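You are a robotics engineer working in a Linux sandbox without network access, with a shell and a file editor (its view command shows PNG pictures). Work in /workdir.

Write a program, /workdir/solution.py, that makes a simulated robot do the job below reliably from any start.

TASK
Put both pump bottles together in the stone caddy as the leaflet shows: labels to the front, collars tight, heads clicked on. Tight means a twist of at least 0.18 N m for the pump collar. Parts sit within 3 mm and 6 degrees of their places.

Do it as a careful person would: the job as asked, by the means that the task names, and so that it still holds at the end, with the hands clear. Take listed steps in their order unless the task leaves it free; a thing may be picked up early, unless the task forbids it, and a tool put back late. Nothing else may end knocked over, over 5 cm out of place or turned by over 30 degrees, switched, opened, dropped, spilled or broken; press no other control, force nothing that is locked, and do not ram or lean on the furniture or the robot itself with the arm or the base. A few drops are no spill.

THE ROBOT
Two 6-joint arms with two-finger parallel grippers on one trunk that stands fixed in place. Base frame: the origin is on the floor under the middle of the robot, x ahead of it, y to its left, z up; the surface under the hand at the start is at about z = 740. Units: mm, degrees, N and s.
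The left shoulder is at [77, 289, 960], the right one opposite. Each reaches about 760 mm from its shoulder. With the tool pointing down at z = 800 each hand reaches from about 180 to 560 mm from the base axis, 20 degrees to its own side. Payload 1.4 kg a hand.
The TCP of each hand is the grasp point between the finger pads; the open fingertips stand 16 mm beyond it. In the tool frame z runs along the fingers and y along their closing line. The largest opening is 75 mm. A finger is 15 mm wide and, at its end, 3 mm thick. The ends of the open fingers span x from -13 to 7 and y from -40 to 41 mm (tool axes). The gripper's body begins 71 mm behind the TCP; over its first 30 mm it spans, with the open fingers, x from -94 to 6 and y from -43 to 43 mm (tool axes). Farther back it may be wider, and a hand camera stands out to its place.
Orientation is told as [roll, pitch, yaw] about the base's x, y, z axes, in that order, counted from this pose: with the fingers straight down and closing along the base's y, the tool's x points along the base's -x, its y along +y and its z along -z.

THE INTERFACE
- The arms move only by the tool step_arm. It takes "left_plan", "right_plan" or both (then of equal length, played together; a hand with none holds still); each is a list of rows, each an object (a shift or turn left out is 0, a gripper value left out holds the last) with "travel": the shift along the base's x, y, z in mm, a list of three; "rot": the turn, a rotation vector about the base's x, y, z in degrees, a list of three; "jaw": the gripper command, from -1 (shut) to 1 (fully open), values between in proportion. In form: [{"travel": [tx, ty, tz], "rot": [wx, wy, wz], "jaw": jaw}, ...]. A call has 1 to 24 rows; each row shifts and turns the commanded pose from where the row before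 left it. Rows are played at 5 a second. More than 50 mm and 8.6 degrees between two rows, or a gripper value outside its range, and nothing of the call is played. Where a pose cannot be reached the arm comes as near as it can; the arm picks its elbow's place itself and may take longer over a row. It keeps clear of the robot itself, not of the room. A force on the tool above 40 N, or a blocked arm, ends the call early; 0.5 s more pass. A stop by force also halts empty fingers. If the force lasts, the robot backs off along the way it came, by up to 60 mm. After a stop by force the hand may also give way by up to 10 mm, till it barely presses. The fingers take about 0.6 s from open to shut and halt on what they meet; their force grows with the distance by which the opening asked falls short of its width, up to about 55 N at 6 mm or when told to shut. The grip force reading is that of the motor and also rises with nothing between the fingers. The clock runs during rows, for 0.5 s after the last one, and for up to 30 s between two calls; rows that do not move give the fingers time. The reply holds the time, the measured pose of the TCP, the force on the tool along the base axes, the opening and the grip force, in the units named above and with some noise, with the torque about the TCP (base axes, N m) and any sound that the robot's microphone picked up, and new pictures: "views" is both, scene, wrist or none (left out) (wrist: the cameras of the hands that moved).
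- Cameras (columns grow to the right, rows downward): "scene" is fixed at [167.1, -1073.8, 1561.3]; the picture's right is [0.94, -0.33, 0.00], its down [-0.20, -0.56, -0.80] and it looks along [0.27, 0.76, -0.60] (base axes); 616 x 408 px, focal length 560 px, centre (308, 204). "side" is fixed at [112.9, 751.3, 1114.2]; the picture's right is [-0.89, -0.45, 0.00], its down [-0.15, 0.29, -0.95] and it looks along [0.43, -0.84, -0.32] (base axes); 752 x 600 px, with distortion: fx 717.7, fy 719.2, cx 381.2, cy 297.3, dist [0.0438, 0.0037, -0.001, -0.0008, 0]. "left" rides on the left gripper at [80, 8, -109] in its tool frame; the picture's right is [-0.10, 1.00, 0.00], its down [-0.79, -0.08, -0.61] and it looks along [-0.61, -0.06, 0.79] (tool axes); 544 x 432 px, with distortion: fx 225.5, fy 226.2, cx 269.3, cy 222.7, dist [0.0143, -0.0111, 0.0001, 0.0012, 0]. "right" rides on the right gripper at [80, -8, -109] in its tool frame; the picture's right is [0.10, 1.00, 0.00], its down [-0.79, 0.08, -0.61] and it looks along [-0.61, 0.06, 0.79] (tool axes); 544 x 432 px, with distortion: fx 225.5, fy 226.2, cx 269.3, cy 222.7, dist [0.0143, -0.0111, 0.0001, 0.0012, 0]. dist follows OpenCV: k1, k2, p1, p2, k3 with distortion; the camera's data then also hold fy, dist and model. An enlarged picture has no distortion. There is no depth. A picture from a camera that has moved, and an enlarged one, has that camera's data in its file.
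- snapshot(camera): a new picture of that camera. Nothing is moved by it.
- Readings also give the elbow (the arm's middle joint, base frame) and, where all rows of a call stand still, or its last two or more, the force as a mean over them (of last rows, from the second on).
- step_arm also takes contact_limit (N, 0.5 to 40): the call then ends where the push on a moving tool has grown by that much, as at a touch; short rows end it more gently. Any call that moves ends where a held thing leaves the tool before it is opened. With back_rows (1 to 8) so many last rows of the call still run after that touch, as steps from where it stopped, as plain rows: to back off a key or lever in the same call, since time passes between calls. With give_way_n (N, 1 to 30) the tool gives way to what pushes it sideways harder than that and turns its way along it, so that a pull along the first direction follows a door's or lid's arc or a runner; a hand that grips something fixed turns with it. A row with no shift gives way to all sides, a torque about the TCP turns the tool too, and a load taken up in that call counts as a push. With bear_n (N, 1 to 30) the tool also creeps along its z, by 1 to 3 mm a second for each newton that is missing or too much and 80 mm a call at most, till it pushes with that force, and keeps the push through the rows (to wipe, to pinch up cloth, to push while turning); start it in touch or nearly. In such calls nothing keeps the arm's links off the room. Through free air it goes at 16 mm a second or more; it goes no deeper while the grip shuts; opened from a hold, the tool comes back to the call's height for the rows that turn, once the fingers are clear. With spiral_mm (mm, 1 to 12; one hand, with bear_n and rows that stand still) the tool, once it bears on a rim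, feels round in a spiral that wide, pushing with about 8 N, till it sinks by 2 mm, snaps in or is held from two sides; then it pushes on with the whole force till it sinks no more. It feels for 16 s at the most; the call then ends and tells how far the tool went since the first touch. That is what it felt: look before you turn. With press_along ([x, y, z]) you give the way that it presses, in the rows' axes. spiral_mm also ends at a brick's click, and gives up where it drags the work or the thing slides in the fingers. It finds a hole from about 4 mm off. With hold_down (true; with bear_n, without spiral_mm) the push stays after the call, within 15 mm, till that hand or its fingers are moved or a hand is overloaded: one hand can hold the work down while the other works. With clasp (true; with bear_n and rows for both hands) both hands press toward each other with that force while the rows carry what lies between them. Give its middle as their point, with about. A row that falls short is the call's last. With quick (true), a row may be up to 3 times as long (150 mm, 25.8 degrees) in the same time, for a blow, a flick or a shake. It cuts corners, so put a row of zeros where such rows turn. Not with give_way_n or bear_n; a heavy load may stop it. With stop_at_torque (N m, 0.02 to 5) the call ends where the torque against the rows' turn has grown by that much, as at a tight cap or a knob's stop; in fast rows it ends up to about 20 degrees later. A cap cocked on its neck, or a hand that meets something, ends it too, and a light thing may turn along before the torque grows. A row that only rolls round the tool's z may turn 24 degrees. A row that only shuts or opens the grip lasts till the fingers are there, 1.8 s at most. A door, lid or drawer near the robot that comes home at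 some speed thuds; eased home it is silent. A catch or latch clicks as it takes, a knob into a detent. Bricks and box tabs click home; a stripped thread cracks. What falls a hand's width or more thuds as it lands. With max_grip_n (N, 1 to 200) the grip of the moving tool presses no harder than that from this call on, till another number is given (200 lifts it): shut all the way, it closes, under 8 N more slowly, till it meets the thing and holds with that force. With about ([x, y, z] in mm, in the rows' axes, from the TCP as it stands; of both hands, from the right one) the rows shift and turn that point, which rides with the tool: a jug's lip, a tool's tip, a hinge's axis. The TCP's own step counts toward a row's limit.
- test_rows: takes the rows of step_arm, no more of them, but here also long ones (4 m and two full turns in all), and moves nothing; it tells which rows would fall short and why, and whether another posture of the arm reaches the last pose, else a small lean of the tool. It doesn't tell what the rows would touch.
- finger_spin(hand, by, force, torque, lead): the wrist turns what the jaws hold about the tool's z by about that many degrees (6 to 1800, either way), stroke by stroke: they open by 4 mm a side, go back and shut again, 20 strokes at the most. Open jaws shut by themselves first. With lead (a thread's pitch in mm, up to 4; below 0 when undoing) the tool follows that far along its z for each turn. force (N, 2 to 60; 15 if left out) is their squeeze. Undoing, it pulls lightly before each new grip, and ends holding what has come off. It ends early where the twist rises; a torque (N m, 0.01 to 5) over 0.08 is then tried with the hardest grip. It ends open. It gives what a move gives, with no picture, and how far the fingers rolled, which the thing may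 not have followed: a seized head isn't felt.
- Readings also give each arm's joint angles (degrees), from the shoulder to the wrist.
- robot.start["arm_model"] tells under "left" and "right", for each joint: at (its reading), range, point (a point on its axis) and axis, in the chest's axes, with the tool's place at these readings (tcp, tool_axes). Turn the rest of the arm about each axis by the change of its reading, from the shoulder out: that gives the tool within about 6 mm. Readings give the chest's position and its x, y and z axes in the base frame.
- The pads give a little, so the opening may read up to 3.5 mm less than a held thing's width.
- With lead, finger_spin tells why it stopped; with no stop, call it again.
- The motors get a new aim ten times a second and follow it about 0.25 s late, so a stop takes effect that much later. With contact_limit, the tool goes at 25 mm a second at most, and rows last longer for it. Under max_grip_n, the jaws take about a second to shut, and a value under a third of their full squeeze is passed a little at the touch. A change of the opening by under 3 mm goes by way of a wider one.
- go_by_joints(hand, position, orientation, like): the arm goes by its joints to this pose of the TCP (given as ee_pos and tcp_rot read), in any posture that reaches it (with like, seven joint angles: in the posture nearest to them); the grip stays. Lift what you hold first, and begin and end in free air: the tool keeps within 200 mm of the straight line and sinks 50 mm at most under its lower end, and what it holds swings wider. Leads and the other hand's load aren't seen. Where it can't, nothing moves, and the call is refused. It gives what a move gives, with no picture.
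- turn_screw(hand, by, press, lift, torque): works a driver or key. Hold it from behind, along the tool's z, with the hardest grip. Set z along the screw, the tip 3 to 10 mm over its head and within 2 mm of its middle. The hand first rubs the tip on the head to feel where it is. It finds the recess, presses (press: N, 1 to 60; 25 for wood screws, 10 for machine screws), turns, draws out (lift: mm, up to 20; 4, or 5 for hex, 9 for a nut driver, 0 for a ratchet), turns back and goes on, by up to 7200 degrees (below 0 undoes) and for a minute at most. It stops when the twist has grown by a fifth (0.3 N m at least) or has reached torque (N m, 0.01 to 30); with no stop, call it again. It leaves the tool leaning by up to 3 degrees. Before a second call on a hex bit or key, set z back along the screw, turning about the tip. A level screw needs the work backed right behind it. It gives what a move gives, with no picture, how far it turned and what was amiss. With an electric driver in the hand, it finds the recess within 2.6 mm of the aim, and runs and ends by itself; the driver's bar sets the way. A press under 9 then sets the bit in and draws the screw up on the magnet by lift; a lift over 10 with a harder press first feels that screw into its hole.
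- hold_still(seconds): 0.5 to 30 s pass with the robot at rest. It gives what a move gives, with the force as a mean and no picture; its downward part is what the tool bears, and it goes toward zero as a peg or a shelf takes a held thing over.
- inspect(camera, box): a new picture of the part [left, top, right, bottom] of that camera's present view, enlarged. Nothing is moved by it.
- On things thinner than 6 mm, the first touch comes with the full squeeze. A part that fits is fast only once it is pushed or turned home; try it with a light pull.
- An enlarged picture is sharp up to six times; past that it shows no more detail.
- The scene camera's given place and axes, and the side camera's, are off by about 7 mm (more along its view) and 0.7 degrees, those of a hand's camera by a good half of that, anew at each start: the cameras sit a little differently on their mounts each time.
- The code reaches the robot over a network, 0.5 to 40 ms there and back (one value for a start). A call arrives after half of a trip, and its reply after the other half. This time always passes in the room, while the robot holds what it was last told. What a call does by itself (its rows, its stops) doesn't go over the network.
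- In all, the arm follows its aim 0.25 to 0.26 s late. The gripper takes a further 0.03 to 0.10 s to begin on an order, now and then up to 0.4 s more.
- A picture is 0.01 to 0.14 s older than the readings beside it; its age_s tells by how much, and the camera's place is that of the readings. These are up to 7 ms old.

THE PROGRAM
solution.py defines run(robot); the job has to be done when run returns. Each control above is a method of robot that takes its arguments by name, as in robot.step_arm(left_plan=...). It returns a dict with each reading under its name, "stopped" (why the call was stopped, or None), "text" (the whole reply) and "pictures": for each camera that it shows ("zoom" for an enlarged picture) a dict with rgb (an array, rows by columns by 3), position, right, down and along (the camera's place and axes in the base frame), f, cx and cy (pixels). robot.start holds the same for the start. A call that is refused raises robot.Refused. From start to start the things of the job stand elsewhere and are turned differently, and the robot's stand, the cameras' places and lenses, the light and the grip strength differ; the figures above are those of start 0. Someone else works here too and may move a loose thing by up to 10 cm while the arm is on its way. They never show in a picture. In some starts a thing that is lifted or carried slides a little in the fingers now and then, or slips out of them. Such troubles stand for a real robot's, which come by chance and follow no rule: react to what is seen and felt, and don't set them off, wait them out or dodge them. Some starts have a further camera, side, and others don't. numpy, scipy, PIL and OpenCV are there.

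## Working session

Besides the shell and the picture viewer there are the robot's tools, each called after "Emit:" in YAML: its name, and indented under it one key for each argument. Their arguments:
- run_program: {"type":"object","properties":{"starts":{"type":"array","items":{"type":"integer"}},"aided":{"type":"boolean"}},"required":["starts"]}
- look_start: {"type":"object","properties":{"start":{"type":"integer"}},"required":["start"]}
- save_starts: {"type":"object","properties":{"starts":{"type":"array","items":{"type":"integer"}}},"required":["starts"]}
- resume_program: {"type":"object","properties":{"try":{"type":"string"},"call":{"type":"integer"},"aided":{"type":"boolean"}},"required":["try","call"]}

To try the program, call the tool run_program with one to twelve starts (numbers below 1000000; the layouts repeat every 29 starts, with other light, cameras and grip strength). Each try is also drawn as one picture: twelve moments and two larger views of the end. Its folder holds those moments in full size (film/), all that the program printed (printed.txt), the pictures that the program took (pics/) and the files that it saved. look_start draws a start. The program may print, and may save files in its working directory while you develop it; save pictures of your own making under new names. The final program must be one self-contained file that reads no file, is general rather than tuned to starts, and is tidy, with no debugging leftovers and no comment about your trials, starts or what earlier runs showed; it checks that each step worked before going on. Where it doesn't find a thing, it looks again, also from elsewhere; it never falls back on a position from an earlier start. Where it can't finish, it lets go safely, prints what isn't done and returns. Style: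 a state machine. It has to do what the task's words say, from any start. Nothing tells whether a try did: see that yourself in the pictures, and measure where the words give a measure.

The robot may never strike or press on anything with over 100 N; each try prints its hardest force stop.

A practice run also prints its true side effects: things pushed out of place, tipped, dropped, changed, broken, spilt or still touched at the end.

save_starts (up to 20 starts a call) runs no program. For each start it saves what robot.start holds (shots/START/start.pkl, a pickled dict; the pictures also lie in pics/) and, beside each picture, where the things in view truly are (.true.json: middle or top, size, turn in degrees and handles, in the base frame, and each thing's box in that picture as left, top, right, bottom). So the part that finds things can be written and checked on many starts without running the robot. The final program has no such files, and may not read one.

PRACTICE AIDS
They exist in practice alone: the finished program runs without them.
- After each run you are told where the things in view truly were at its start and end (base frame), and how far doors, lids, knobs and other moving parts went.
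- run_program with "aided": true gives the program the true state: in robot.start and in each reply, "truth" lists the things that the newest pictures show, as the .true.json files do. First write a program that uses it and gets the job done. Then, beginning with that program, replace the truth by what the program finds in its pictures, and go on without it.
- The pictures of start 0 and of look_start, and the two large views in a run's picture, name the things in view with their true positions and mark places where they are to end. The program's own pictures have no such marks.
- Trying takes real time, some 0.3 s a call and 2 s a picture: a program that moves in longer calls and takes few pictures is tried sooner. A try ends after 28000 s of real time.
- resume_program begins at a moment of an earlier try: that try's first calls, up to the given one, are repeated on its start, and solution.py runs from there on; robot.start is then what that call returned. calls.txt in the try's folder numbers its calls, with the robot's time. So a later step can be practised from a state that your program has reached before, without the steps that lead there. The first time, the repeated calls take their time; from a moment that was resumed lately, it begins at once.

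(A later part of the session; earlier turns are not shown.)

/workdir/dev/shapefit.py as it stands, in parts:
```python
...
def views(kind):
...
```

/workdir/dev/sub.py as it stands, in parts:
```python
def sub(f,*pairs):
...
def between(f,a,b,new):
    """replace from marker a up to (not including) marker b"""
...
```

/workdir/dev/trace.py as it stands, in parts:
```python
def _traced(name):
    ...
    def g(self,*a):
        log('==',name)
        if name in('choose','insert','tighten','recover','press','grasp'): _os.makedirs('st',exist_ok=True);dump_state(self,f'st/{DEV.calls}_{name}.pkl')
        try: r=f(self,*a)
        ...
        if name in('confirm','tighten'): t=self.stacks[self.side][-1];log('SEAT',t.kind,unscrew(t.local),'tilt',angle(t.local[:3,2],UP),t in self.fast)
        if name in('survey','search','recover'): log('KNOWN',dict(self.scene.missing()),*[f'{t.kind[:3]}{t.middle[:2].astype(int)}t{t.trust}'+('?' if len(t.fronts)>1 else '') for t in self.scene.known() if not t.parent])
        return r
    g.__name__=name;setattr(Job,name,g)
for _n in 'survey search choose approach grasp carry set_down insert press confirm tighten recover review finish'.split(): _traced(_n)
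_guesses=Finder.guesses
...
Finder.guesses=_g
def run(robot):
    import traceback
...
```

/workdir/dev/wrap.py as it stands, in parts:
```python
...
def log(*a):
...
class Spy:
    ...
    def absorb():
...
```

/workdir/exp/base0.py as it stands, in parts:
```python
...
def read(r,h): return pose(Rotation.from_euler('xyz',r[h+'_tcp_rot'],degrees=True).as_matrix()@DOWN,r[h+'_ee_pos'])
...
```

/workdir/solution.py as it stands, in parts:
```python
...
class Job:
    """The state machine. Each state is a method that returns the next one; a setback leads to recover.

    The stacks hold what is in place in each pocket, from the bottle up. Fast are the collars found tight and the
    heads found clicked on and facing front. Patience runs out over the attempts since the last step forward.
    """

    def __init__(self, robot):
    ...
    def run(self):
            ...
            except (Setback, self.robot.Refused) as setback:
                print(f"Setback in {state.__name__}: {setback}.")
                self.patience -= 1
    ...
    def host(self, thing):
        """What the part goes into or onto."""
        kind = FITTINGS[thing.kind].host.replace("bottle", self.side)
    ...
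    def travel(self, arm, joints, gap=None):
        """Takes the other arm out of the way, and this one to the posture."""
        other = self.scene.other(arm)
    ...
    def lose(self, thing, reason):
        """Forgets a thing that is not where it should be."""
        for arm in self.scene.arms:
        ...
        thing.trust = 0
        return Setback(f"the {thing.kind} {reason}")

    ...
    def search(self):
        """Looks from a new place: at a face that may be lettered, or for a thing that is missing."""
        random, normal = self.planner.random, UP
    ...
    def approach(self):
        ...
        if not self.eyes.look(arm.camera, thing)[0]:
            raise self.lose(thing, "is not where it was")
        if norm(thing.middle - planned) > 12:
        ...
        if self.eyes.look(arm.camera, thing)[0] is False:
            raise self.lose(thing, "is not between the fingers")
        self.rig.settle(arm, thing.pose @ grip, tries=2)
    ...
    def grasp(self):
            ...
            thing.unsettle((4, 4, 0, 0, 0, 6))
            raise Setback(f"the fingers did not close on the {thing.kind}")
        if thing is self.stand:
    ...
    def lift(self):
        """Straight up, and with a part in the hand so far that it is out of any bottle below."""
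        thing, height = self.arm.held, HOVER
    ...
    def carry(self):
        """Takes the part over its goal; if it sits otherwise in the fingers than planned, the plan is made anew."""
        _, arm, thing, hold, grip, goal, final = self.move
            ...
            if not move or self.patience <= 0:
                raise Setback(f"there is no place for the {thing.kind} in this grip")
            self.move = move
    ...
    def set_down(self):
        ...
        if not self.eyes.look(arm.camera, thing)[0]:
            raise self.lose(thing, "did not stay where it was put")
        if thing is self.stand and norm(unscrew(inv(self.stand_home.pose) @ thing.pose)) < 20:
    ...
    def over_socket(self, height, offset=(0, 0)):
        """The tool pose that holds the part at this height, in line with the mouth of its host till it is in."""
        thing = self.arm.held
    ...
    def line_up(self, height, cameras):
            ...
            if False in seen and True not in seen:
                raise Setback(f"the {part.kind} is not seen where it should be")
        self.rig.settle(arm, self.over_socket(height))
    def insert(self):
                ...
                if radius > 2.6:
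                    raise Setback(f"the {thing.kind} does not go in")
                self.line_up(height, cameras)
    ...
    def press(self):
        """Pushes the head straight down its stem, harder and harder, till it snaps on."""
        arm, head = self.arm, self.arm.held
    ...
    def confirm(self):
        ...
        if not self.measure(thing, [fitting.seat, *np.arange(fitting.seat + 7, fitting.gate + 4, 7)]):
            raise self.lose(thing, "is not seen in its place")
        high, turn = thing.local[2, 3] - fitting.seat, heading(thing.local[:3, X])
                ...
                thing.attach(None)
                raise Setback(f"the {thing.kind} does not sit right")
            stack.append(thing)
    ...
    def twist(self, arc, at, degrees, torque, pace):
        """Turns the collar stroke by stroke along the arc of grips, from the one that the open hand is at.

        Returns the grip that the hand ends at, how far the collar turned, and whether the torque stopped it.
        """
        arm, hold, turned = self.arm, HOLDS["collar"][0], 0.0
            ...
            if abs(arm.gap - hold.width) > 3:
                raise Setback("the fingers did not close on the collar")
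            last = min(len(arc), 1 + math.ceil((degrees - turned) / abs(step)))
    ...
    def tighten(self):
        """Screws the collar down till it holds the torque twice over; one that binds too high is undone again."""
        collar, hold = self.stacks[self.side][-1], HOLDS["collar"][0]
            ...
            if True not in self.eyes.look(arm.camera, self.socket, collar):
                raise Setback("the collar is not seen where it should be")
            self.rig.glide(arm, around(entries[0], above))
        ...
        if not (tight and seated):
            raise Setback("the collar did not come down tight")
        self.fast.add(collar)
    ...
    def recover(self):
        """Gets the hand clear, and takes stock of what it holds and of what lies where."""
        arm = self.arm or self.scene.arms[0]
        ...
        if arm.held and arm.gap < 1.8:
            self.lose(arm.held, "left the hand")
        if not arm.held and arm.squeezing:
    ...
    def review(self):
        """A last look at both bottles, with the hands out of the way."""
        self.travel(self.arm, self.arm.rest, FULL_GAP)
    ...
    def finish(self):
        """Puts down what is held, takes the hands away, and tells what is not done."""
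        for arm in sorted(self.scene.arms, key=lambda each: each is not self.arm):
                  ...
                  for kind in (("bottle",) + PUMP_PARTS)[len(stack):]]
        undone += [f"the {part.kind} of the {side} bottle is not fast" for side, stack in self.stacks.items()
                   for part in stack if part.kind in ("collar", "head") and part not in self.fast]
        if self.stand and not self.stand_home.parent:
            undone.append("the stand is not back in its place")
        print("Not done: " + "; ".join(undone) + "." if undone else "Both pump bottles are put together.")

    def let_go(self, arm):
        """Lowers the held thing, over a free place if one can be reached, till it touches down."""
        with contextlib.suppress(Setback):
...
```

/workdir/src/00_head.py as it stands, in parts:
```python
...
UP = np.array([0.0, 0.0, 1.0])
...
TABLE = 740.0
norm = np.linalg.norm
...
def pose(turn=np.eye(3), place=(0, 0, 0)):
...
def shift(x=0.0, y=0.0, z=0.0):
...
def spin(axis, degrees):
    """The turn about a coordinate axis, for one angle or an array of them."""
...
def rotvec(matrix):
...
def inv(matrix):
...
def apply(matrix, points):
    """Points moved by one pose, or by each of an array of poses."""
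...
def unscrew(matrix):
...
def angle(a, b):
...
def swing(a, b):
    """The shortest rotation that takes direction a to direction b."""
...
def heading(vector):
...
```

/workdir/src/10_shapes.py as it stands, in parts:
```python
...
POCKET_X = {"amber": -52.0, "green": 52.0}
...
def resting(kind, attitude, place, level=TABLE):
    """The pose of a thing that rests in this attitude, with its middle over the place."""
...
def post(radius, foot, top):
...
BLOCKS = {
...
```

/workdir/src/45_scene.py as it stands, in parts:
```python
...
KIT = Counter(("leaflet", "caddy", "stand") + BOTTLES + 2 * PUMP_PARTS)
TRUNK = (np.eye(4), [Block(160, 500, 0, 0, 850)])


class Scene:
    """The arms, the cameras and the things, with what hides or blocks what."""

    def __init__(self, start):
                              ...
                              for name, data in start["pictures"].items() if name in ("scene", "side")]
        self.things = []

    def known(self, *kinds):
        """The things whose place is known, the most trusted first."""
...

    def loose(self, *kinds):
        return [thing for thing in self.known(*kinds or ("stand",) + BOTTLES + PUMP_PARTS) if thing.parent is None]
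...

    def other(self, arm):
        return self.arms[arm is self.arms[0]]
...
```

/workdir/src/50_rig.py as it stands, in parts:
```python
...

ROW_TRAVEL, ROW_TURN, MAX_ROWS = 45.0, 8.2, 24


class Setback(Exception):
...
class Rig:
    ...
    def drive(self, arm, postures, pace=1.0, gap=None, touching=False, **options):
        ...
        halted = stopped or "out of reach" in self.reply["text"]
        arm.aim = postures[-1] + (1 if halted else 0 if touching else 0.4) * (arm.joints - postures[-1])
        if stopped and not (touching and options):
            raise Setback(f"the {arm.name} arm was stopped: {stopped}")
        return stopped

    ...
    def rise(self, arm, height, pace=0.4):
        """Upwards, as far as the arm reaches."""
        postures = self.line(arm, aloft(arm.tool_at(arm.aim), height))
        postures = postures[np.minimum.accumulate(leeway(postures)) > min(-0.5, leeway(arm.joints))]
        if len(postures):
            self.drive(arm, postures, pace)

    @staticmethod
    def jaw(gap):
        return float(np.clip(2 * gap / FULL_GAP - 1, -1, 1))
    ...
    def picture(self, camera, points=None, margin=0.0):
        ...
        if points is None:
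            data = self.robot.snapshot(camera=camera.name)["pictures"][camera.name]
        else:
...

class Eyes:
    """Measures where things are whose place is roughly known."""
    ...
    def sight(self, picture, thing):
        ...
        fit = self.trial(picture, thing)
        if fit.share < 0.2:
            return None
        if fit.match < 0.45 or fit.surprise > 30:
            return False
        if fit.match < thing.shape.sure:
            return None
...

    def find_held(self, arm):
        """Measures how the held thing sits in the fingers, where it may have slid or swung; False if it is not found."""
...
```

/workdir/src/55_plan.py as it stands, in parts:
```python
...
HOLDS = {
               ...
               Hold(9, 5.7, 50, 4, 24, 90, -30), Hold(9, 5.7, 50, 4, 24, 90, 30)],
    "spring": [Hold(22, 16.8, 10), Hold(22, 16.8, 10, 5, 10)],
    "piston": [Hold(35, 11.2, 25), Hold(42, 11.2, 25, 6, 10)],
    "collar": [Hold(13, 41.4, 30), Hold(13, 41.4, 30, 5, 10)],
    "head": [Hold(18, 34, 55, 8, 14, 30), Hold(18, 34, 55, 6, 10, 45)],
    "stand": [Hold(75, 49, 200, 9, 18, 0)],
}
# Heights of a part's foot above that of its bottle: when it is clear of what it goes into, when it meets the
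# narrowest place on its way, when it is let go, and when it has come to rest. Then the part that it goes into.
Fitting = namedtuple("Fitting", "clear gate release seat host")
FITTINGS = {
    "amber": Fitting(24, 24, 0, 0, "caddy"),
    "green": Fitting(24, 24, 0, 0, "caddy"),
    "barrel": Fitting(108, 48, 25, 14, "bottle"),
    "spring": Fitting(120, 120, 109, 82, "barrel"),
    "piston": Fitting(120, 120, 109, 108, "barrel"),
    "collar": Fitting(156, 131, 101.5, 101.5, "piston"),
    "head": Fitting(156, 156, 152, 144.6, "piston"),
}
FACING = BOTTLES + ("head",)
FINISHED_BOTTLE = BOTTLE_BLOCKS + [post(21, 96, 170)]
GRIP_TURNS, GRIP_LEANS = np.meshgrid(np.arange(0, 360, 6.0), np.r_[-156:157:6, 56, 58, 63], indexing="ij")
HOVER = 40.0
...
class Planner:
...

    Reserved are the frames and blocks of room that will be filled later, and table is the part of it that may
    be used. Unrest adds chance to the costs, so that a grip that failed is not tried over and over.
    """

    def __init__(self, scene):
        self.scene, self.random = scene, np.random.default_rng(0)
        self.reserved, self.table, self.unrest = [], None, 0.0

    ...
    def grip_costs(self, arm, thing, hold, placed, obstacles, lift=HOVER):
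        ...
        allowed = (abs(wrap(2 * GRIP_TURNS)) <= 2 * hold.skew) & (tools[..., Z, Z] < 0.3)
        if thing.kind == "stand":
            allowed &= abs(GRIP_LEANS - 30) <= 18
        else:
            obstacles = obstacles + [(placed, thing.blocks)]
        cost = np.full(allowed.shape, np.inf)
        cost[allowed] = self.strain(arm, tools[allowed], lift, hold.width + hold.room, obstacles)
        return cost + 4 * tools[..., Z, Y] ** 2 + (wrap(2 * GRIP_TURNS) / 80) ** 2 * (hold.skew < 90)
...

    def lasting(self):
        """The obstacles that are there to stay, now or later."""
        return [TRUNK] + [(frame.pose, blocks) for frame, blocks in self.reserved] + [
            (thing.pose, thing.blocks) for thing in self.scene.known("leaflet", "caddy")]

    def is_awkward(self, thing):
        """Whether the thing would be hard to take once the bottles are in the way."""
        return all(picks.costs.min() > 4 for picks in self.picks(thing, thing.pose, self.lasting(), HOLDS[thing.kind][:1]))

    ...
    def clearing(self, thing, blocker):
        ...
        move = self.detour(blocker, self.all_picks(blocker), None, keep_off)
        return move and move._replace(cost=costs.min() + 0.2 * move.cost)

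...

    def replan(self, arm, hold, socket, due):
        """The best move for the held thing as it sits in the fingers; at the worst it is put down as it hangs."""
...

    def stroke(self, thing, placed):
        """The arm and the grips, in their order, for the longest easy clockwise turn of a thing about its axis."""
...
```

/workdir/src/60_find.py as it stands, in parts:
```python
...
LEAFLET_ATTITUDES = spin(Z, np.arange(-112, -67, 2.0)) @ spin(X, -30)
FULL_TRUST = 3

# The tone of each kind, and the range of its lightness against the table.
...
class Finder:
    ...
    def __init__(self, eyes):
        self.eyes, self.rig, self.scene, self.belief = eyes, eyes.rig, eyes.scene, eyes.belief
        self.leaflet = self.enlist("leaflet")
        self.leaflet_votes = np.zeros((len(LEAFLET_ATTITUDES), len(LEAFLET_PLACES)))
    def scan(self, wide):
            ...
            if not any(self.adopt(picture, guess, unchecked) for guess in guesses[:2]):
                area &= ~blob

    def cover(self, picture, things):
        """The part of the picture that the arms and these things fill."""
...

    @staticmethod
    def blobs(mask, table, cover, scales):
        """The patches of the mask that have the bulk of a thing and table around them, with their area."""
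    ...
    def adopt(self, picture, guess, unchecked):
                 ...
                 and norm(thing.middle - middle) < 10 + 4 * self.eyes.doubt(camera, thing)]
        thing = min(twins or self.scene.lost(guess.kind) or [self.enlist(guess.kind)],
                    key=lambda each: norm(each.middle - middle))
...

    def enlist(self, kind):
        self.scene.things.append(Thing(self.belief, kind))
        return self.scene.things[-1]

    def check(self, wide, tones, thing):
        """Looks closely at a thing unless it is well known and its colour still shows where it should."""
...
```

```bash
cd /workdir && cat > tmp/s.py <<'E'
from dev.sub import *
# ---- scene
sub('src/45_scene.py','''TRUNK = (np.eye(4), [Block(160, 500, 0, 0, 850)])
''','''TRUNK = (np.eye(4), [Block(160, 500, 0, 0, 850)])
FINISHED_BOTTLE = BOTTLE_BLOCKS + [post(21, 96, 170)]
POCKET_FLOOR = 8.0
FULL_TRUST = 3
''','''        self.things = []

''','''        self.things, self.stand_home = [], None
        self.pockets = {side: Frame(belief, None, shift(x=POCKET_X[side], z=POCKET_FLOOR), np.zeros(6))
                        for side in BOTTLES}

    def enlist(self, kind):
        self.things.append(Thing(self.belief, kind))
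        return self.things[-1]

    def anchor(self):
        """Ties the pockets to the caddy, and notes where the stand belongs once it is found."""
        for pocket in self.pockets.values():
            pocket.parent = self.best("caddy") or pocket.parent
        stand = self.best("stand")
        if stand and stand.trust > 1 and not self.stand_home:
            self.stand_home = Frame(self.belief, stand, np.eye(4), np.zeros(6))
            self.stand_home.attach(None)

''','''    def loose(self''','''    def best(self, kind):
        return next(iter(self.known(kind)), None)

    def unread(self):
        """The things whose lettered side is not yet known."""
        return [thing for thing in self.known() if len(thing.fronts) > 1 and thing is self.best(thing.kind)]

    def loose(self''','''    def other(self''','''    def stand_goal(self):
        """The pose to which the stand has to go back; None if it is there."""
        stand = self.best("stand")
        if not (stand and self.stand_home):
            return None
        home = self.stand_home.pose
        home = home @ spin(Z, 180 * (angle(home[:3, X], stand.pose[:3, X]) > 90))
        return home if norm(unscrew(inv(home) @ stand.pose)) > 22 else None

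    def other(self''','''    @staticmethod
    def distances''','''    def lasting(self):
        """The obstacles that are there to stay, now or later."""
        reserved = [(pocket, FINISHED_BOTTLE) for pocket in self.pockets.values()] + [(self.stand_home, BLOCKS["stand"])]
        reserved += [(thing, thing.blocks) for thing in self.known("leaflet", "caddy")]
        return [TRUNK] + [(frame.pose, blocks) for frame, blocks in reserved if frame]

    @staticmethod
    def distances''')
sub('src/60_find.py','FULL_TRUST = 3\n','','self.leaflet = self.enlist(','self.leaflet = self.scene.enlist(','[self.enlist(guess.kind)]','[self.scene.enlist(guess.kind)]','''    def enlist(self, kind):
        self.scene.things.append(Thing(self.belief, kind))
        return self.scene.things[-1]

''','','''                area &= ~blob
''','''                area &= ~blob
        self.scene.anchor()
''')
# ---- planner
sub('src/55_plan.py','''FINISHED_BOTTLE = BOTTLE_BLOCKS + [post(21, 96, 170)]
''','','''Hold(22, 16.8, 10, 5, 10)],''','''Hold(22, 16.8, 10, 5, 10), Hold(23.5, 16.8, 10, 3.5, 10),
               Hold(22, 16.8, 10, 4, 26, 90, 35)],''','''Hold(42, 11.2, 25, 6, 10)],''','''Hold(42, 11.2, 25, 6, 10), Hold(42, 11.2, 25, 4, 24, 90, 30)],''',
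'Hold(75, 49, 200, 9, 18, 0)','Hold(75, 50.5, 200, 8, 16.5, 0)',
'''    Reserved are the frames and blocks of room that will be filled later, and table is the part of it that may
    be used. Unrest adds chance to the costs, so that a grip that failed is not tried over and over.
''','''    Table holds two corners of the part of it that may be used. Unrest adds chance to the costs, so that a grip
    that failed is not tried over and over.
''','self.reserved, self.table, self.unrest = [], None, 0.0','self.table, self.unrest = None, 0.0',
'''        if thing.kind == "stand":
            allowed &= abs(GRIP_LEANS - 30) <= 18
        else:
            obstacles = obstacles + [(placed, thing.blocks)]
        cost = np.full(allowed.shape, np.inf)
        cost[allowed] = self.strain(''','''        cost = np.where(allowed, 0, np.inf)
        if thing.kind == "stand":
            cost += 8 * shortfall(28 - abs(GRIP_LEANS - 21), 22, 0)
        else:
            obstacles = obstacles + [(placed, thing.blocks)]
        cost[allowed] += self.strain(''','''    def lasting(self):
        """The obstacles that are there to stay, now or later."""
        return [TRUNK] + [(frame.pose, blocks) for frame, blocks in self.reserved] + [
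            (thing.pose, thing.blocks) for thing in self.scene.known("leaflet", "caddy")]

''','','cost=costs.min() + 0.2 * move.cost)','cost=costs.min() + 0.2 * move.cost + (blocker.kind == "stand"))')
s=open('src/55_plan.py').read().replace('self.lasting()','self.scene.lasting()');open('src/55_plan.py','w').write(s)
# ---- rig
sub('src/50_rig.py','''        arm.aim = postures[-1] + (1 if halted else 0 if touching else 0.4) * (arm.joints - postures[-1])
        if stopped and not (touching and options):
            raise Setback(f"the {arm.name} arm was stopped: {stopped}")
''','''        behind = norm((forward(arm.joints) - forward(postures[-1]))[:3, 3]) > GREATEST_LAG
        arm.aim = postures[-1] + (1 if halted else 0 if touching or behind else 0.4) * (arm.joints - postures[-1])
        if stopped and not (touching and options):
            raise Setback(f"the {arm.name} arm was stopped: {stopped}")
        if behind and not touching:
            raise Setback(f"the {arm.name} hand was held back")
''','''ROW_TRAVEL, ROW_TURN, MAX_ROWS = 45.0, 8.2, 24
''','''ROW_TRAVEL, ROW_TURN, MAX_ROWS = 45.0, 8.2, 24
GREATEST_LAG = 11.0
''','''        """Upwards, as far as the arm reaches."""
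        postures = self.line(arm, aloft(arm.tool_at(arm.aim), height))
''','''        """Upwards into free air, as far as the arm reaches."""
        postures = self.line(arm, aloft(arm.tool.pose, height))
''','''            self.drive(arm, postures, pace)

    @staticmethod
    def jaw''','''            self.drive(arm, postures, pace, touching=True)
            arm.aim = arm.joints

    @staticmethod
    def jaw''','''        if fit.share < 0.2:
            return None
''','''        if fit.share < 0.2:
            if fit.share > 0.08 and fit.match > 0.8 and fit.surprise < 6 and self.doubt(picture.camera, thing) < 2:
                fit.absorb()
            return None
''','''    def find_held(self''','''    def gauge(self, cameras, thing, socket, heights, guides):
        """Puts a part at that of the heights in the socket at which it is seen best, and gives the verdict on it.

        The first height is the one that is expected. The guides are things nearby that show where the socket is.
        """
        turn = spin(Z, heading((inv(socket.pose) @ thing.pose)[:3, X]))
        span = np.vstack([apply(socket.pose @ shift(z=z), thing.shape.points) for z in heights])
        span = span[span[:, 2] > span[:, 2].max() - 130]
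        pictures = list(filter(None, (self.rig.picture(camera, span, 10) for camera in cameras)))
        for picture, guide in itertools.product(pictures, guides):
            self.sight(picture, guide)

        def evidence(height):
            thing.put(socket, shift(z=height) @ turn, (0.7, 0.7, 1.3, 1.5, 1.5, 3))
            fits = [self.trial(picture, thing) for picture in pictures]
            return 0.2 * (height == heights[0]) + sum(fit.match - thing.shape.sure + 0.05 - 0.01 * fit.surprise
                                                      for fit in fits if fit.share > 0.2)

        if evidence(heights[0]) < 0.6:
            evidence(max(heights, key=evidence))
        return verdict([self.sight(picture, thing) for picture in pictures])

    def find_held(self''','''class Eyes:''','''def verdict(verdicts):
    """True if any picture shows the thing, else False if any shows that it is not there, else None."""
    return max(verdicts, key=[None, False, True].index, default=None)


class Eyes:''')
E
python -m tmp.s; cat > src/70_job.py <<'E'
# ---------------------------------------------------------------------------- the job

STAND_WEIGHT = 5.0
THREAD_PITCH, THREAD_TURN, TIGHT_HEIGHT, TIGHT_TORQUE = 2.0, 1100.0, 96.0, 0.3
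SURVEY_POSTURES = np.array([(-22.0, -25, 100, 84, 0, 0), (-12, 5, 70, 82, 0, 0)])
PATIENCE, SEARCHES = 40, 10


class Job:
    """The state machine. Each state is a method that returns the next one; a setback leads to recover.

    The stacks hold what is in place in each pocket, from the bottle up, and side names the one that is worked on.
    Fast are the collars found tight and the heads found clicked on and facing front. Patience runs out over the
    attempts since the last step forward.
    """

    def __init__(self, robot):
        self.robot, self.scene = robot, Scene(robot.start)
        self.rig = Rig(robot, self.scene)
        self.eyes = Eyes(self.rig, self.scene)
        self.finder, self.planner = Finder(self.eyes), Planner(self.scene)
        self.stacks, self.fast, self.clicked = {side: [] for side in BOTTLES}, set(), set()
        self.views = list(itertools.product(self.scene.arms, SURVEY_POSTURES))
        self.arm, self.side, self.move, self.part = self.scene.arms[0], BOTTLES[0], None, None
        self.patience, self.searches, self.sought = PATIENCE, 0, None

    def run(self):
        state = self.begin
        while state:
            try:
                state = state()
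            except (Setback, self.robot.Refused) as setback:
                print(f"Setback in {state.__name__}: {setback}.")
                self.patience -= 1
                self.planner.unrest += 0.5
                state = self.recover if self.patience > 0 else self.finish

    # ---- helpers

    @property
    def stack(self):
        return self.stacks[self.side]

    @property
    def socket(self):
        return self.stack[0] if self.stack else self.scene.pockets[self.side]

    @property
    def cameras(self):
        return [self.arm.camera] + self.scene.fixed_cameras

    def awaited(self, side):
        """The kind of part that comes next on this side."""
        return (side, *PUMP_PARTS, None)[len(self.stacks[side])]

    def host(self, thing):
        """What the part goes into or onto."""
        return [self.scene.pockets[self.side].parent, *self.stack][FITTINGS[thing.kind].host]

    def height(self, thing):
        return (inv(self.socket.pose) @ thing.pose)[2, 3]

    def advance(self):
        self.patience, self.planner.unrest = PATIENCE, 0.0

    def go(self, arm, joints, gap=None):
        self.arm = arm
        self.rig.drive(arm, self.planner.route(arm, joints, gap or arm.gap), 0.7 if arm.held else 1.0, gap)

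    def travel(self, arm, joints, gap=None):
        """Takes the other arm out of the way, and this one to the posture."""
        other = self.scene.other(arm)
        if abs(other.joints - other.rest).max() > 3:
            self.go(other, other.rest)
        self.go(arm, joints, gap)

    def lift(self):
        """Straight up, and with a part in the hand so far that it is out of any bottle below."""
        thing, height = self.arm.held, HOVER
        for pocket in self.scene.pockets.values() if thing and thing.kind in FITTINGS else ():
            x, y, z = apply(inv(pocket.pose) @ self.arm.tool.pose, PAD)
            if math.hypot(x, y) < 40:
                height = max(HOVER / 2, FITTINGS[thing.kind].clear + self.move.hold.height + 18 - z)
        self.rig.rise(self.arm, height)

    def release(self):
        """Lets go, and takes the fingers off the thing."""
        arm, hold = self.arm, self.move.hold
        self.rig.open(arm, hold.width + 0.85 * hold.room)
        self.part, arm.held = arm.held, None
        self.part.attach(None)
        self.rig.rise(arm, HOVER + 30 * (self.part.kind == "collar"))

    def lose(self, thing, reason):
        """Forgets a thing that is not where it should be."""
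        for arm in self.scene.arms:
            arm.held = None if arm.held is thing else arm.held
        for stack in self.stacks.values():
            stack[:] = [part for part in stack if part is not thing]
        thing.attach(None)
        thing.trust = 0
        return Setback(f"the {thing.kind} {reason}")

    # ---- looking round

    def begin(self):
        """Clears the view of the fixed cameras, and finds what they show."""
        for arm in self.scene.arms:
            self.eyes.find_fingers(arm, Picture(arm.camera, self.robot.start["pictures"][arm.name]))
            self.rig.drive(arm, [arm.rest])
        pictures = [self.rig.picture(camera) for camera in self.scene.fixed_cameras]
        for picture in pictures:
            self.finder.place_leaflet(picture)
        for picture in pictures:
            self.finder.scan(picture)
        return self.survey

    def survey(self):
        """Looks down at one more part of the table."""
        arm, posture = self.views.pop(0)
        self.travel(arm, posture * (SIDE[arm.name], 1, 1, 1, 1, 1))
        picture = self.rig.picture(arm.camera)
        self.finder.scan(picture)
        self.finder.place_leaflet(picture)
        return self.take_stock

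    def take_stock(self):
        """Goes on looking till the whole kit is found, or what is missing has been sought for long enough."""
        if self.views:
            return self.survey
        self.patience -= 1
        if self.patience <= 0:
            return self.finish
        if self.scene.missing() != self.sought:
            self.sought, self.searches = self.scene.missing(), 0
        if (self.sought and self.searches < SEARCHES) or "caddy" in self.sought or self.scene.unread():
            return self.search
        if not self.planner.table:
            places = np.array([thing.middle[:2] for thing in self.scene.known(*LOOKS) if thing.trust > 1])
            self.planner.table = places.min(0) - (0, 60), places.max(0)
        return self.choose

    def search(self):
        """Looks from a new place: at a face that may be lettered, or for a thing that is missing."""
        self.searches += 1
        if self.searches % 5 == 4:
            return self.peer
        random, normal, unread = self.planner.random, UP, self.scene.unread()
        lost = [thing for kind in self.sought for thing in self.scene.lost(kind)]
        if unread:
            lettering, placed = LETTERING[unread[0].kind], unread[0].pose @ spin(Z, random.choice(unread[0].fronts))
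            target, normal = apply(placed, lettering.points.mean((0, 1))), placed[:3, :3] @ lettering.normal
        elif lost and self.searches % 3:
            target = np.r_[random.normal(random.choice(lost).middle[:2], 30 + 10 * self.searches).clip(*WORK_AREA), TABLE + 30]
        else:
            target = np.r_[random.uniform(*WORK_AREA + [[80], [-120]]), TABLE + 30]
        self.travel(*self.planner.viewpoint(target, normal), FULL_GAP)
        self.finder.scan(self.rig.picture(self.arm.camera))
        return self.take_stock

    def peer(self):
        """Looks whether a missing part has got into a place that awaits it.

        A spring cannot be seen there; one that was lost right over it counts as inside till the piston tells.
        """
        for side in BOTTLES:
            self.side, kind = side, self.awaited(side)
            over = any(norm((thing.middle - self.socket.pose[:3, 3])[:2]) < 20 for thing in self.scene.lost(kind))
            if kind in self.sought and (kind != "spring" or (over and self.searches > 5)):
                self.part = self.scene.enlist(kind)
                self.part.local = self.socket.pose
                self.look_at_socket(kind)
                if self.is_in_socket(self.part):
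                    self.part.trust = FULL_TRUST
                    return self.confirm
                self.part.attach(None)
        return self.take_stock

    def look_at_socket(self, kind):
        target = apply(self.socket.pose, [0, 0, FITTINGS[kind].release + BLOCKS[kind][-1].top])
        self.travel(*self.planner.viewpoint(target), FULL_GAP)

    # ---- deciding

    def choose(self):
        """Makes fast what is in place, fetches what the bottles would be in the way of, and then takes the next part."""
        for side, stack in self.stacks.items():
            if stack and stack[-1].kind in ("collar", "head") and stack[-1] not in self.fast:
                self.side = side
                return self.tighten if stack[-1].kind == "collar" else self.start(cheapest(
                    self.planner.fitting(stack[-1], picks, self.socket.pose) for picks in self.planner.all_picks(stack[-1])))
        level = min(map(len, self.stacks.values()))
        sides = sorted((side for side in BOTTLES if len(self.stacks[side]) == level),
                       key=lambda side: -self.scene.pockets[side].pose[0, 3])
        self.side, done = sides[0], level > len(PUMP_PARTS)
        move = cheapest(self.planner.plan(thing, self.socket.pose, thing.kind == self.awaited(self.side))
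                        for thing in self.scene.loose(*PUMP_PARTS)
                        if level <= PUMP_PARTS.index(thing.kind) + 1 and self.planner.is_awkward(thing))
        stand, home = self.scene.best("stand"), self.scene.stand_goal()
        if not move and home is not None and (done or self.patience == PATIENCE - 1):
            move = cheapest(self.planner.putting(stand, picks, home) for picks in self.planner.all_picks(stand))
        if move or done:
            return self.start(move) if move else self.review
        options = [(np.inf, self.side, None)]
        for side in sides:
            self.side = side
            moves = [self.planner.plan(thing, self.socket.pose, True) for thing in self.scene.loose(self.awaited(side))]
            options += [(move.cost + FULL_TRUST - move.thing.trust, side, move) for move in moves if move]
            if any(cost < EASY for cost, _, _ in options):
                break
        _, self.side, move = min(options, key=lambda option: option[0])
        return self.start(move)

    def start(self, move):
        self.move = move
        return self.approach if move else self.search

    # ---- taking and putting

    def approach(self):
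        """Takes the open fingers round the thing, looking at it on the way down."""
        _, arm, thing, hold, grip, _, _ = self.move
        planned, rocking = thing.middle, 2.5 * (thing.kind == "barrel")
        self.travel(arm, arm.joints_for(aloft(thing.pose @ grip, HOVER)), hold.width + hold.room)
        thing.unsettle((1.5, 1.5, 0, rocking, rocking, 1.5))
        if not self.eyes.look(arm.camera, thing)[0]:
            raise self.lose(thing, "is not where it was")
        if norm(thing.middle - planned) > 12:
            return self.take_stock
        self.rig.glide(arm, aloft(thing.pose @ grip, HOVER - 12))
        if hold != HOLDS[thing.kind][0] or thing.kind == "stand":
            self.eyes.look(arm.camera, thing)
            self.rig.settle(arm, aloft(thing.pose @ grip, HOVER / 2))
        self.rig.glide(arm, aloft(thing.pose @ grip, 3))
        thing.unsettle((0.5, 0.5, 0, 0, 0, 0.5))
        if self.eyes.look(arm.camera, thing)[0] is False:
            raise self.lose(thing, "is not between the fingers")
        self.rig.settle(arm, thing.pose @ grip, tries=2)
        return self.grasp

    def grasp(self):
        _, arm, thing, hold, _, _, _ = self.move
        self.rig.grip(arm, hold.force)
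        if not -4.5 < arm.gap - hold.width < 2.5:
            self.rig.open(arm, hold.width + hold.room)
            thing.unsettle((4, 4, 0, 0, 0, 6))
            raise Setback(f"the fingers did not close on the {thing.kind}")
        if thing.kind == "stand":
            self.rig.push(arm, arm.aim, STAND_WEIGHT, thing.middle)
            arm.aim = arm.joints
        arm.held, thing.trust = thing, FULL_TRUST
        thing.attach(arm.tool)
        axis = thing.local[:3, Z]
        thing.local = pose(swing(axis, axis * (1, 0, 1)), PAD) @ shift(*-PAD) @ thing.local
        thing.loosen((0.7, 1.5, 0.7, 2, 3, 2), arm.tool.pose @ shift(*PAD))
        if thing in self.stack:
            self.eyes.find_held(arm)
            return self.press
        self.lift()
        self.eyes.find_held(arm)
        return self.carry

    def carry(self):
        """Takes the part over its goal; if it sits otherwise in the fingers than planned, the plan is made anew."""
        _, arm, thing, hold, grip, goal, final = self.move
        gripped = shift(z=hold.height)
        if goal is None or norm(unscrew(inv(gripped) @ grip @ thing.local @ gripped)) > 7:
            self.patience -= 1
            move = self.planner.replan(self.move, self.socket.pose)
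            if not move or self.patience <= 0:
                raise Setback(f"there is no place for the {thing.kind} in this grip")
            self.move = move
            return self.carry
        self.travel(arm, arm.joints_for(aloft(goal @ grip, FITTINGS[thing.kind].clear + 18 if final else HOVER)))
        before = thing.local
        if not self.eyes.find_held(arm) and final:
            self.move = self.move._replace(goal=None, final=False)
            return self.carry
        if norm(rotvec(inv(before) @ thing.local)) > 5:
            return self.carry
        return self.insert if final else self.set_down

    def set_down(self):
        _, arm, thing, _, _, goal, _ = self.move
        self.rig.settle(arm, aloft(goal @ inv(thing.local), 7), tries=2)
        thing.loosen((1, 0.2, 1, 0.3, 2, 0.3), arm.tool.pose @ shift(*PAD))
        self.eyes.look(arm.camera, thing)
        self.rig.glide(arm, shift(z=-0.8) @ goal @ inv(thing.local), 0.1, touching=True)
        if thing.kind == "stand":
            self.rig.push(arm, arm.aim, -STAND_WEIGHT, thing.middle)
            arm.aim = arm.joints
        self.release()
        thing.put(None, resting(thing.kind, thing.settled()[1], thing.middle), (3, 3, 0.3, 0.3, 0.3, 4))
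        if not self.eyes.look(arm.camera, thing)[0]:
            raise self.lose(thing, "did not stay where it was put")
        return self.take_stock

    # ---- fitting

    def over_socket(self, height, offset=(0, 0)):
        """The tool pose that holds the part at this height, in line with the mouth of its host till it is in."""
        thing = self.arm.held
        host, back = self.host(thing), inv(self.socket.pose)
        mouth = apply(back @ host.pose, [0, 0, host.blocks[-1].top])[:2] * (host.kind != "caddy")
        mouth *= np.clip((height - FITTINGS[thing.kind].gate + 16) / 8, 0, 1)
        turn = 0 if thing.kind in FACING else heading((back @ self.move.goal)[:3, X])
        return self.socket.pose @ shift(*(mouth + offset), height) @ spin(Z, turn) @ inv(thing.local)

    def line_up(self, height, cameras):
        """Sees the part and its host in the same pictures, and holds the one over the other."""
        arm, thing = self.arm, self.arm.held
        host = self.host(thing)
        others = [part for part in self.stack[:2] if part is not host]
        self.rig.glide(arm, self.over_socket(height + 3))
        thing.loosen((0.5, 0.1, 0.5, 0.3, 1, 0.3), arm.tool.pose @ shift(*PAD))
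        verdicts = [self.eyes.look(camera, host, thing, *others[1:], also=others[:1]) for camera in cameras]
        for part, seen in zip((host, thing), zip(*verdicts)):
            if verdict(seen) is False:
                raise Setback(f"the {part.kind} is not seen where it should be")
        self.rig.settle(arm, self.over_socket(height))

    def circle_down(self, top, bottom, radius, count):
        """Lowers the part in so many rows, circling so that it finds its way in; it ends in the middle."""
        turns = np.arange(1, count + 1) * 2 * math.pi / 4.4
        offsets = radius * np.c_[np.cos(turns), np.sin(turns)] * (turns < turns[-1])[:, None]
        tools = [self.over_socket(*step) for step in zip(np.linspace(top, bottom, count + 1)[1:], offsets)]
        self.rig.trace(self.arm, tools, 2.5 * (self.arm.held.kind == "head"))

    def insert(self):
        """Lowers the part bit by bit; where it sits on a rim it is lifted, lined up again and circled more widely."""
        thing = self.arm.held
        fitting = FITTINGS[thing.kind]
        self.scene.pockets[self.side].parent.unsettle((1, 1, 0, 0, 0, 0.5))
        self.line_up(fitting.clear + 12, self.cameras[:1])
        height, snags, stuck = fitting.gate + 3, 0, False
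        self.line_up(height, self.cameras)
        while height > fitting.release:
            lower = max(height - (7.5 if stuck else 9), fitting.release)
            self.circle_down(height, lower, 0.5 + 0.6 * snags * stuck, 24 if stuck else 12)
            height, stuck = lower, self.height(thing) > lower + 3
            if stuck:
                height, snags = self.height(thing) + 2.5, snags + 1
                if snags > 4:
                    raise Setback(f"the {thing.kind} does not go in")
                self.line_up(height, self.cameras)
        if thing.kind == "head":
            return self.press
        self.release()
        return self.confirm

    def press(self):
        """Pushes the head straight down its stem, harder and harder, till it snaps on."""
        arm, head = self.arm, self.arm.held
        self.rig.glide(arm, self.over_socket(self.height(head)), 0.3, touching=True)
        for force in range(4, 33, 3):
            if head in self.clicked:
                break
            self.rig.push(arm, arm.joints_for(self.over_socket(self.height(head))), -force, head.pose[:3, 3])
            if "snap" in str(self.rig.reply.get("heard")):
                self.clicked.add(head)
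        self.rig.drive(arm, [arm.joints_for(self.over_socket(self.height(head)))], 0.2, touching=True)
        self.release()
        return self.confirm

    def is_in_socket(self, thing, heights=None):
        """Measures how the part sits; False if it is not seen. A spring in its place is hidden by the barrel."""
        fitting = FITTINGS[thing.kind]
        heights = heights or [*np.arange(fitting.seat, fitting.gate + 4, 4)] + [SUNK_HEIGHT] * (thing.kind == "piston")
        seen = self.eyes.gauge(self.cameras, thing, self.socket, heights, self.stack[:1] or [self.host(thing)])
        return bool(seen) or (thing.kind == "spring" and self.height(thing) < fitting.seat + 1)

    def is_seated(self, thing):
        return (abs(self.height(thing) - FITTINGS[thing.kind].seat) < (8 if thing.kind == "head" else 4)
                and angle(thing.pose[:3, Z], self.socket.pose[:3, Z]) < 6)

    def confirm(self):
        """Sees whether the part has come to rest in its place; if it seems not, looks again from elsewhere."""
        thing = self.part
        if not (self.is_in_socket(thing) and self.is_seated(thing)):
            thing.attach(None)
            self.look_at_socket(thing.kind)
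            if not self.is_in_socket(thing):
                raise self.lose(thing, "is not seen in its place")
        if thing not in self.stack:
            if not self.is_seated(thing):
                thing.attach(None)
                if thing.kind == "piston" and self.height(thing) < SUNK_HEIGHT + 5:
                    raise self.lose(self.stack[-1], "is not under its piston")
                raise Setback(f"the {thing.kind} does not sit right")
            self.stack.append(thing)
            self.advance()
        if thing.kind == "head" and abs(heading(thing.local[:3, X])) < 3 and (
                thing in self.clicked or self.height(thing) < FITTINGS["head"].seat + 1.2):
            self.fast.add(thing)
        return self.take_stock

    def twist(self, arc, at, degrees, torque, pace):
        """Turns the collar stroke by stroke along the arc of grips, from the one that the open hand is at.

        Returns the grip that the hand ends at, how far the collar turned, and whether the torque stopped it.
        """
        arm, hold, turned = self.arm, HOLDS["collar"][0], 0.0
        step = rotvec(arc[1] @ inv(arc[0]))[2]
        while True:
            falls = [shift(z=TIGHT_HEIGHT + 2.5 + THREAD_PITCH * step * index / 360) for index in range(len(arc))]
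            postures = arm.joints_for(self.socket.pose @ falls @ arc)
            self.rig.drive(arm, postures[at::-1])
            self.rig.settle(arm, arm.tool_at(postures[0]), tries=2)
            self.rig.grip(arm, hold.force)
            if abs(arm.gap - hold.width) > 3:
                raise Setback("the fingers did not close on the collar")
            last = min(len(arc), 1 + math.ceil((degrees - turned) / abs(step)))
            stopped = self.rig.drive(arm, postures[1:last], pace, touching=True, stop_at_torque=torque)
            at = norm(postures - arm.joints, axis=1).argmin()
            turned += abs(step) * (at if stopped else last - 1)
            self.rig.open(arm, hold.width + hold.room)
            if stopped or turned >= degrees - 1:
                return at, turned, "torque" in str(stopped)

    def tighten(self):
        """Screws the collar down till it holds the torque twice over; one that binds too high is undone again."""
        collar, hold = self.stack[-1], HOLDS["collar"][0]
        arm, arc, entries = self.planner.stroke(collar, self.socket.pose @ shift(z=TIGHT_HEIGHT + 2.5))

        def around(index, above):
            return self.socket.pose @ shift(z=TIGHT_HEIGHT + 2.5 + above) @ arc[index]

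        self.travel(arm, arm.joints_for(around(entries[0], 70)), hold.width + hold.room)
        self.scene.pockets[self.side].parent.unsettle((1, 1, 0, 0, 0, 0.5))
        for above in (35, 0):
            if not verdict(self.eyes.look(arm.camera, self.socket, collar)):
                raise Setback("the collar is not seen where it should be")
            self.rig.glide(arm, around(entries[0], above))
        self.eyes.look(arm.camera, collar)
        at, turned, tight = entries[0], 0.0, False
        for _ in range(4):
            if not tight and turned < 1.4 * THREAD_TURN:
                at, more, stopped = self.twist(arc, at, 1.5 * THREAD_TURN - turned, TIGHT_TORQUE, 0.8)
                at, last, tight = self.twist(arc, at, 24, TIGHT_TORQUE + 0.05, 0.2) if stopped else (at, 0, False)
                turned += more + last
        high = self.is_in_socket(collar, [TIGHT_HEIGHT, TIGHT_HEIGHT + 4]) and self.height(collar) > TIGHT_HEIGHT + 1.8
        if tight and high:
            at = len(arc) - 1 - self.twist(arc[::-1], len(arc) - 1 - at, turned + 120, 2 * TIGHT_TORQUE, 0.6)[0]
        way_out = entries[abs(entries - at).argmin()]
        self.rig.drive(arm, arm.joints_for(around(np.linspace(at, way_out, 1 + abs(at - way_out)).round().astype(int), 0)))
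        self.rig.rise(arm, 70)
        if high or not tight:
            raise Setback("the collar did not come down tight")
        self.fast.add(collar)
        self.advance()
        return self.take_stock

    # ---- ending

    def recover(self):
        """Gets the hand clear, and takes stock of what it holds and of what lies where."""
        arm, caddy = self.arm, self.scene.best("caddy")
        self.rig.play(arm, [{}])
        if arm.held and arm.gap < 1.8:
            self.lose(arm.held, "left the hand")
        if not arm.held and arm.squeezing:
            self.rig.open(arm, arm.gap + 12)
        self.lift()
        if caddy:
            caddy.unsettle((3, 3, 0, 0, 0, 1.5))
            if verdict([self.eyes.look(camera, caddy)[0] for camera in self.cameras]) is False:
                caddy.unsettle((12, 12, 0, 0, 0, 5))
                caddy.trust *= bool(verdict([self.eyes.look(camera, caddy)[0] for camera in self.cameras]))
        for camera in self.cameras[::-1]:
            self.finder.scan(self.rig.picture(camera))
        if not arm.held:
            return self.take_stock
        ready = self.eyes.find_held(arm) and self.scene.best("caddy") and not self.scene.unread()
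        self.move = self.move._replace(goal=None, final=self.move.final and ready and self.planner.unrest < 1.5)
        return self.carry

    def review(self):
        """A last look at both bottles, with the hands out of the way."""
        self.travel(self.arm, self.arm.rest, FULL_GAP)
        for stack in self.stacks.values():
            head = stack[-1]
            head.unsettle((0.3, 0.3, 1, 0, 0, 2))
            seen = verdict([self.eyes.look(camera, head, stack[0])[0] for camera in self.scene.fixed_cameras])
            if seen and abs(heading(head.local[:3, X])) > 4.5:
                self.fast.remove(head)
                return self.take_stock
        return self.finish

    def finish(self):
        """Puts down what is held, takes the hands away, and tells what is not done."""
        for arm in (self.arm, self.scene.other(self.arm)):
            with contextlib.suppress(Setback, self.robot.Refused):
                if arm.held:
                    self.let_go(arm)
            with contextlib.suppress(Setback, self.robot.Refused):
                self.go(arm, arm.rest)
        undone = [f"the {kind} is not in place on the {side} side" for side, stack in self.stacks.items()
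                  for kind in ("bottle", *PUMP_PARTS)[len(stack):]]
        undone += [f"the {part.kind} of the {side} bottle is not fast" for side, stack in self.stacks.items()
                   for part in stack if part.kind in ("collar", "head") and part not in self.fast]
        if self.scene.stand_goal() is not None:
            undone.append("the stand is not back in its place")
        print("Not done: " + "; ".join(undone) + "." if undone else "Both pump bottles are put together.")

    def let_go(self, arm):
        """Lowers the held thing, over a free place if one can be reached, till it touches down."""
        with contextlib.suppress(Setback):
            move = self.planner.replan(self.move._replace(goal=None, final=False), None)
            if move:
                self.travel(arm, arm.joints_for(aloft(move.goal @ move.grip, HOVER)))
        clearance = apply(arm.held.pose, arm.held.shape.points)[:, 2].min() - TABLE
        self.rig.glide(arm, shift(z=-clearance) @ arm.tool.pose, touching=True, contact_limit=20)
        self.release()


def run(robot):
    Job(robot).run()
E
cat > tmp/s.py <<'E'
from dev.sub import *
sub('src/55_plan.py','''Then the part that it goes into.
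''','''Then what it goes into, counted
# from the caddy up. A piston with no spring under it sinks to SUNK_HEIGHT.
''','''"amber": Fitting(24, 24, 0, 0, "caddy")''','"amber": Fitting(24, 24, 0, 0, 0)','''"green": Fitting(24, 24, 0, 0, "caddy")''','"green": Fitting(24, 24, 0, 0, 0)','14, "bottle")','14, 1)','82, "barrel")','82, 2)','108, "barrel")','108, 2)','101.5, "piston")','101.5, 4)','144.6, "piston")','144.6, 4)',
'FACING = ','SUNK_HEIGHT = 82.0\nFACING = ')
between('src/55_plan.py','    def replan(','    def stroke(','''    def replan(self, move, socket):
        """The best move for the held thing as it sits in the fingers; at the worst it is put down as it hangs."""
        _, arm, thing, hold, _, goal, final = move
        picks = Picks(arm, hold, inv(thing.local)[None], np.zeros(1))
        if thing.kind == "stand":
            return cheapest([goal is not None and self.putting(thing, picks, goal)]) or self.detour(thing, [picks], None)
        return self.onward(thing, [picks], socket, final) or cheapest(
            self.putting(thing, picks, place) for place in self.free_places(thing, TOOL_DOWN @ thing.local, []))

''')
sub('dev/trace.py',"'survey search choose","'begin take_stock peer survey search choose","        log('==',name)\n","        if name!='take_stock': log('==',name)\n",
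"if name in('survey','search','recover')","if name in('survey','search','recover') and not self.views",
"def run(robot):","""_sight=Eyes.sight
def _s(self,picture,thing):
    r=_sight(self,picture,thing)
    if r and thing.kind in BOTTLES and thing.parent in self.scene.pockets.values():
        v=Finder.letters(self,picture,thing)
        if v==v: log('  LETTERS',thing.kind,picture.camera.name,v)
    return r
Eyes.sight=_s
def run(robot):""")
E
python -m tmp.s; cat dev/sub.py; grep -n "def stroke" -B3 -A2 src/55_plan.py; cat tmp/t6.py tmp/t3.py; dev/B
```

```text
def sub(f,*pairs):
    f='/workdir/'+f;s=open(f).read()
    for a,b in zip(pairs[::2],pairs[1::2]):
        assert s.count(a)==1,(f,s.count(a),a[:70]);s=s.replace(a,b)
    open(f,'w').write(s)
def between(f,a,b,new):
    """replace from marker a up to (not including) marker b"""
    f='/workdir/'+f;s=open(f).read();assert s.count(a)==1,(f,s.count(a),a);i=s.index(a);j=s.index(b,i+len(a)) if b else len(s)
    open(f,'w').write(s[:i]+new+s[j:])
210-        return self.onward(thing, [picks], socket, final) or cheapest(
211-            self.putting(thing, picks, place) for place in self.free_places(thing, TOOL_DOWN @ thing.local, []))
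212-
213:    def stroke(self, thing, placed):
214-        """The arm and the grips, in their order, for the longest easy clockwise turn of a thing about its axis."""
215-        best, obstacles = (0, None, None), self.scene.obstacles([thing])
from dev.lib import *
from dev.fake import *
import sys,time,os
V='-v' in sys.argv
ims=[]
_g=Finder.guesses
def g(self,picture,wide,tone,blob,*a):
    r=_g(self,picture,wide,tone,blob,*a);p=wide.on_level(np.argwhere(blob).mean(0)[::-1],750)
    if V: print('    blob',tone,p[:2].round(),blob.sum(),[(x.kind,int(x.value)) for x in r])
    if not r:
        im=picture.rgb[...,::-1].copy();cv2.drawContours(im,cv2.findContours(picture.adopt(wide,blob).astype(np.uint8),0,1)[0],-1,(0,0,255),1);cv2.putText(im,f'{n} {tag} {tone}',(5,40),0,1.3,(255,0,0),3);ims.append(cv2.resize(im,(200,150)))
    return r
Finder.guesses=g
_a=Finder.adopt
def a(self,picture,guess,u):
    r=_a(self,picture,guess,u)
    if V: print('      adopt',guess.kind,r)
    if not r:
        im=picture.rgb[...,::-1].copy();cv2.drawContours(im,cv2.findContours(picture.silhouette(SHAPES[guess.kind],guess.placed).astype(np.uint8),0,1)[0],-1,(0,255,0),2);cv2.putText(im,f'{n} {tag} {guess.kind}',(5,40),0,1.3,(0,0,255),3);ims.append(cv2.resize(im,(200,150)))
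    return r
Finder.adopt=a
for n in [int(x) for x in sys.argv[1:] if x.isdigit()] or STARTS:
    f=Fake(n);sc=Scene(f.start);rig=Rig(f,sc);ey=Eyes(rig,sc);fi=Finder(ey);t0=time.process_time();s=''
    for a_ in sc.arms: ey.find_fingers(a_,Picture(a_.camera,f.start['pictures'][a_.name]))
    for tag in f.views:
        if tag=='side' and '-n' in sys.argv: continue
        f.go(tag);rig.play(sc.arms[0],[{}]);c=[c for c in sc.fixed_cameras+[a.camera for a in sc.arms] if c.name==f.name][0]
        if V: print(tag)
        k=f.n;w=rig.picture(c)
        if not c.parent: fi.place_leaflet(w)
        fi.scan(w)
        if c.parent: fi.place_leaflet(w)
        s+=f' {len(sc.known())}/{f.n-k}'
    out=[];E=[]
    for th in sc.known():
        c=[t for t in f.truth if KIND[t['name']]==th.kind]
        if not c: out.append(f'{th.kind}{th.middle[:2].round()}y{heading(th.pose[:3,0]):.0f}t{th.trust}');continue
        t=min(c,key=lambda t:norm(t['centre']-th.middle));d=norm(t['centre']-th.middle);dy=wrap(heading(th.pose[:3,0])-t['yaw'])*(th.kind in('caddy','amber','green','head','barrel'))
        if d>8 or abs(dy)>5 or th.trust<2 or len(th.fronts)>1: out.append(f'!{th.kind}{th.middle[:2].round()} d{d:.0f} y{dy:.0f} t{th.trust} {th.fronts}')
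        else: E.append(d)
    print(n,s,f'{time.process_time()-t0:.0f}s maxerr {max(E,default=0):.1f}',dict(sc.missing()),*out,flush=True)
from dev.mont import mont
if ims: mont(ims[:63],'tmp/a.png',9)
print(len(ims))
from dev.lib import *
from dev.fake import KIND
from dev.layouts import layout
import pickle,sys,time
for n in map(int,sys.argv[1:]):
    class R: start=pickle.load(open(f'shots/{n}/start.pkl','rb'))
    sc=Scene(R.start);fi=Finder(Eyes(Rig(R,sc),sc));pl=Planner(sc)
    for t in layout(n)+([dict(name='pump stand',centre={1:[622,-415,778],4:[622,-215,778]}.get(n,[572,-265,778]),yaw=-90)] if not any('stand' in t['name'] for t in layout(n)) else []):
        k=KIND[t['name']]
        if k=='leaflet': continue
        th=fi.enlist(k);th.put(None,true_pose(k,t),(1,1,.2,.2,.2,1));th.trust=3
    for c in sc.fixed_cameras: fi.place_leaflet(Picture(c,R.start['pictures'][c.name]))
    caddy=sc.known('caddy')[0];stand=sc.known('stand')[0];home=Frame(sc.belief,None,stand.pose,np.zeros(6))
    P={s:Frame(sc.belief,caddy,shift(x=POCKET_X[s],z=8),np.zeros(6)) for s in BOTTLES};pl.reserved=[(p,FINISHED_BOTTLE) for p in P.values()]+[(home,stand.blocks)]
    M=np.array([t.middle[:2] for t in sc.loose()]);pl.table=np.array([[M[:,0].min(),-620],M.max(0)])
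    s='';t0=time.process_time();st={k:[] for k in BOTTLES}
    for it in range(30):
        level=min(map(len,st.values()))
        if level==6: break
        due={t:sd for sd in BOTTLES if len(st[sd])==level for t in sc.loose(((sd,)+PUMP_PARTS)[level])}
        if not due: s+=' nopart';break
        awk=[t for t in sc.loose(*PUMP_PARTS,*BOTTLES) if pl.is_awkward(t) and (t.kind not in BOTTLES)]
        if not awk and norm(stand.pose-home.pose)>15:
            m=cheapest(pl.putting(stand,p,home.pose) for p in pl.picks(stand,stand.pose,sc.obstacles([stand]),HOLDS['stand']))
        else: m=cheapest(pl.plan(t,P[due.get(t,'amber')].pose,t in due) for t in awk or due)
        if not m: s+=f' NONE {[(t.kind,t.middle.round()) for t in awk or due]}';break
        s+=f" {m.thing.kind[:2]}{HOLDS[m.thing.kind].index(m.hold) or ''}:{m.cost:.0f}{m.arm.name[0]}{'' if m.final else '*'}"
        if m.final: sd=due[m.thing];m.thing.put(P[sd],shift(z=FITTINGS[m.thing.kind].seat),np.zeros(6));st[sd].append(m.thing)
        else: m.thing.put(None,m.goal,np.zeros(6))
        if m.final and m.thing.kind=='collar': a,G,e=pl.stroke(m.thing,P[sd].pose@shift(z=98.5));s+=f'({a.name[0]}{6*len(G)-6}/{angle(G[0,:3,2],-UP):.0f})'
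    print(n,s,f'{time.process_time()-t0:.0f}s',flush=True)
2478 lines
```

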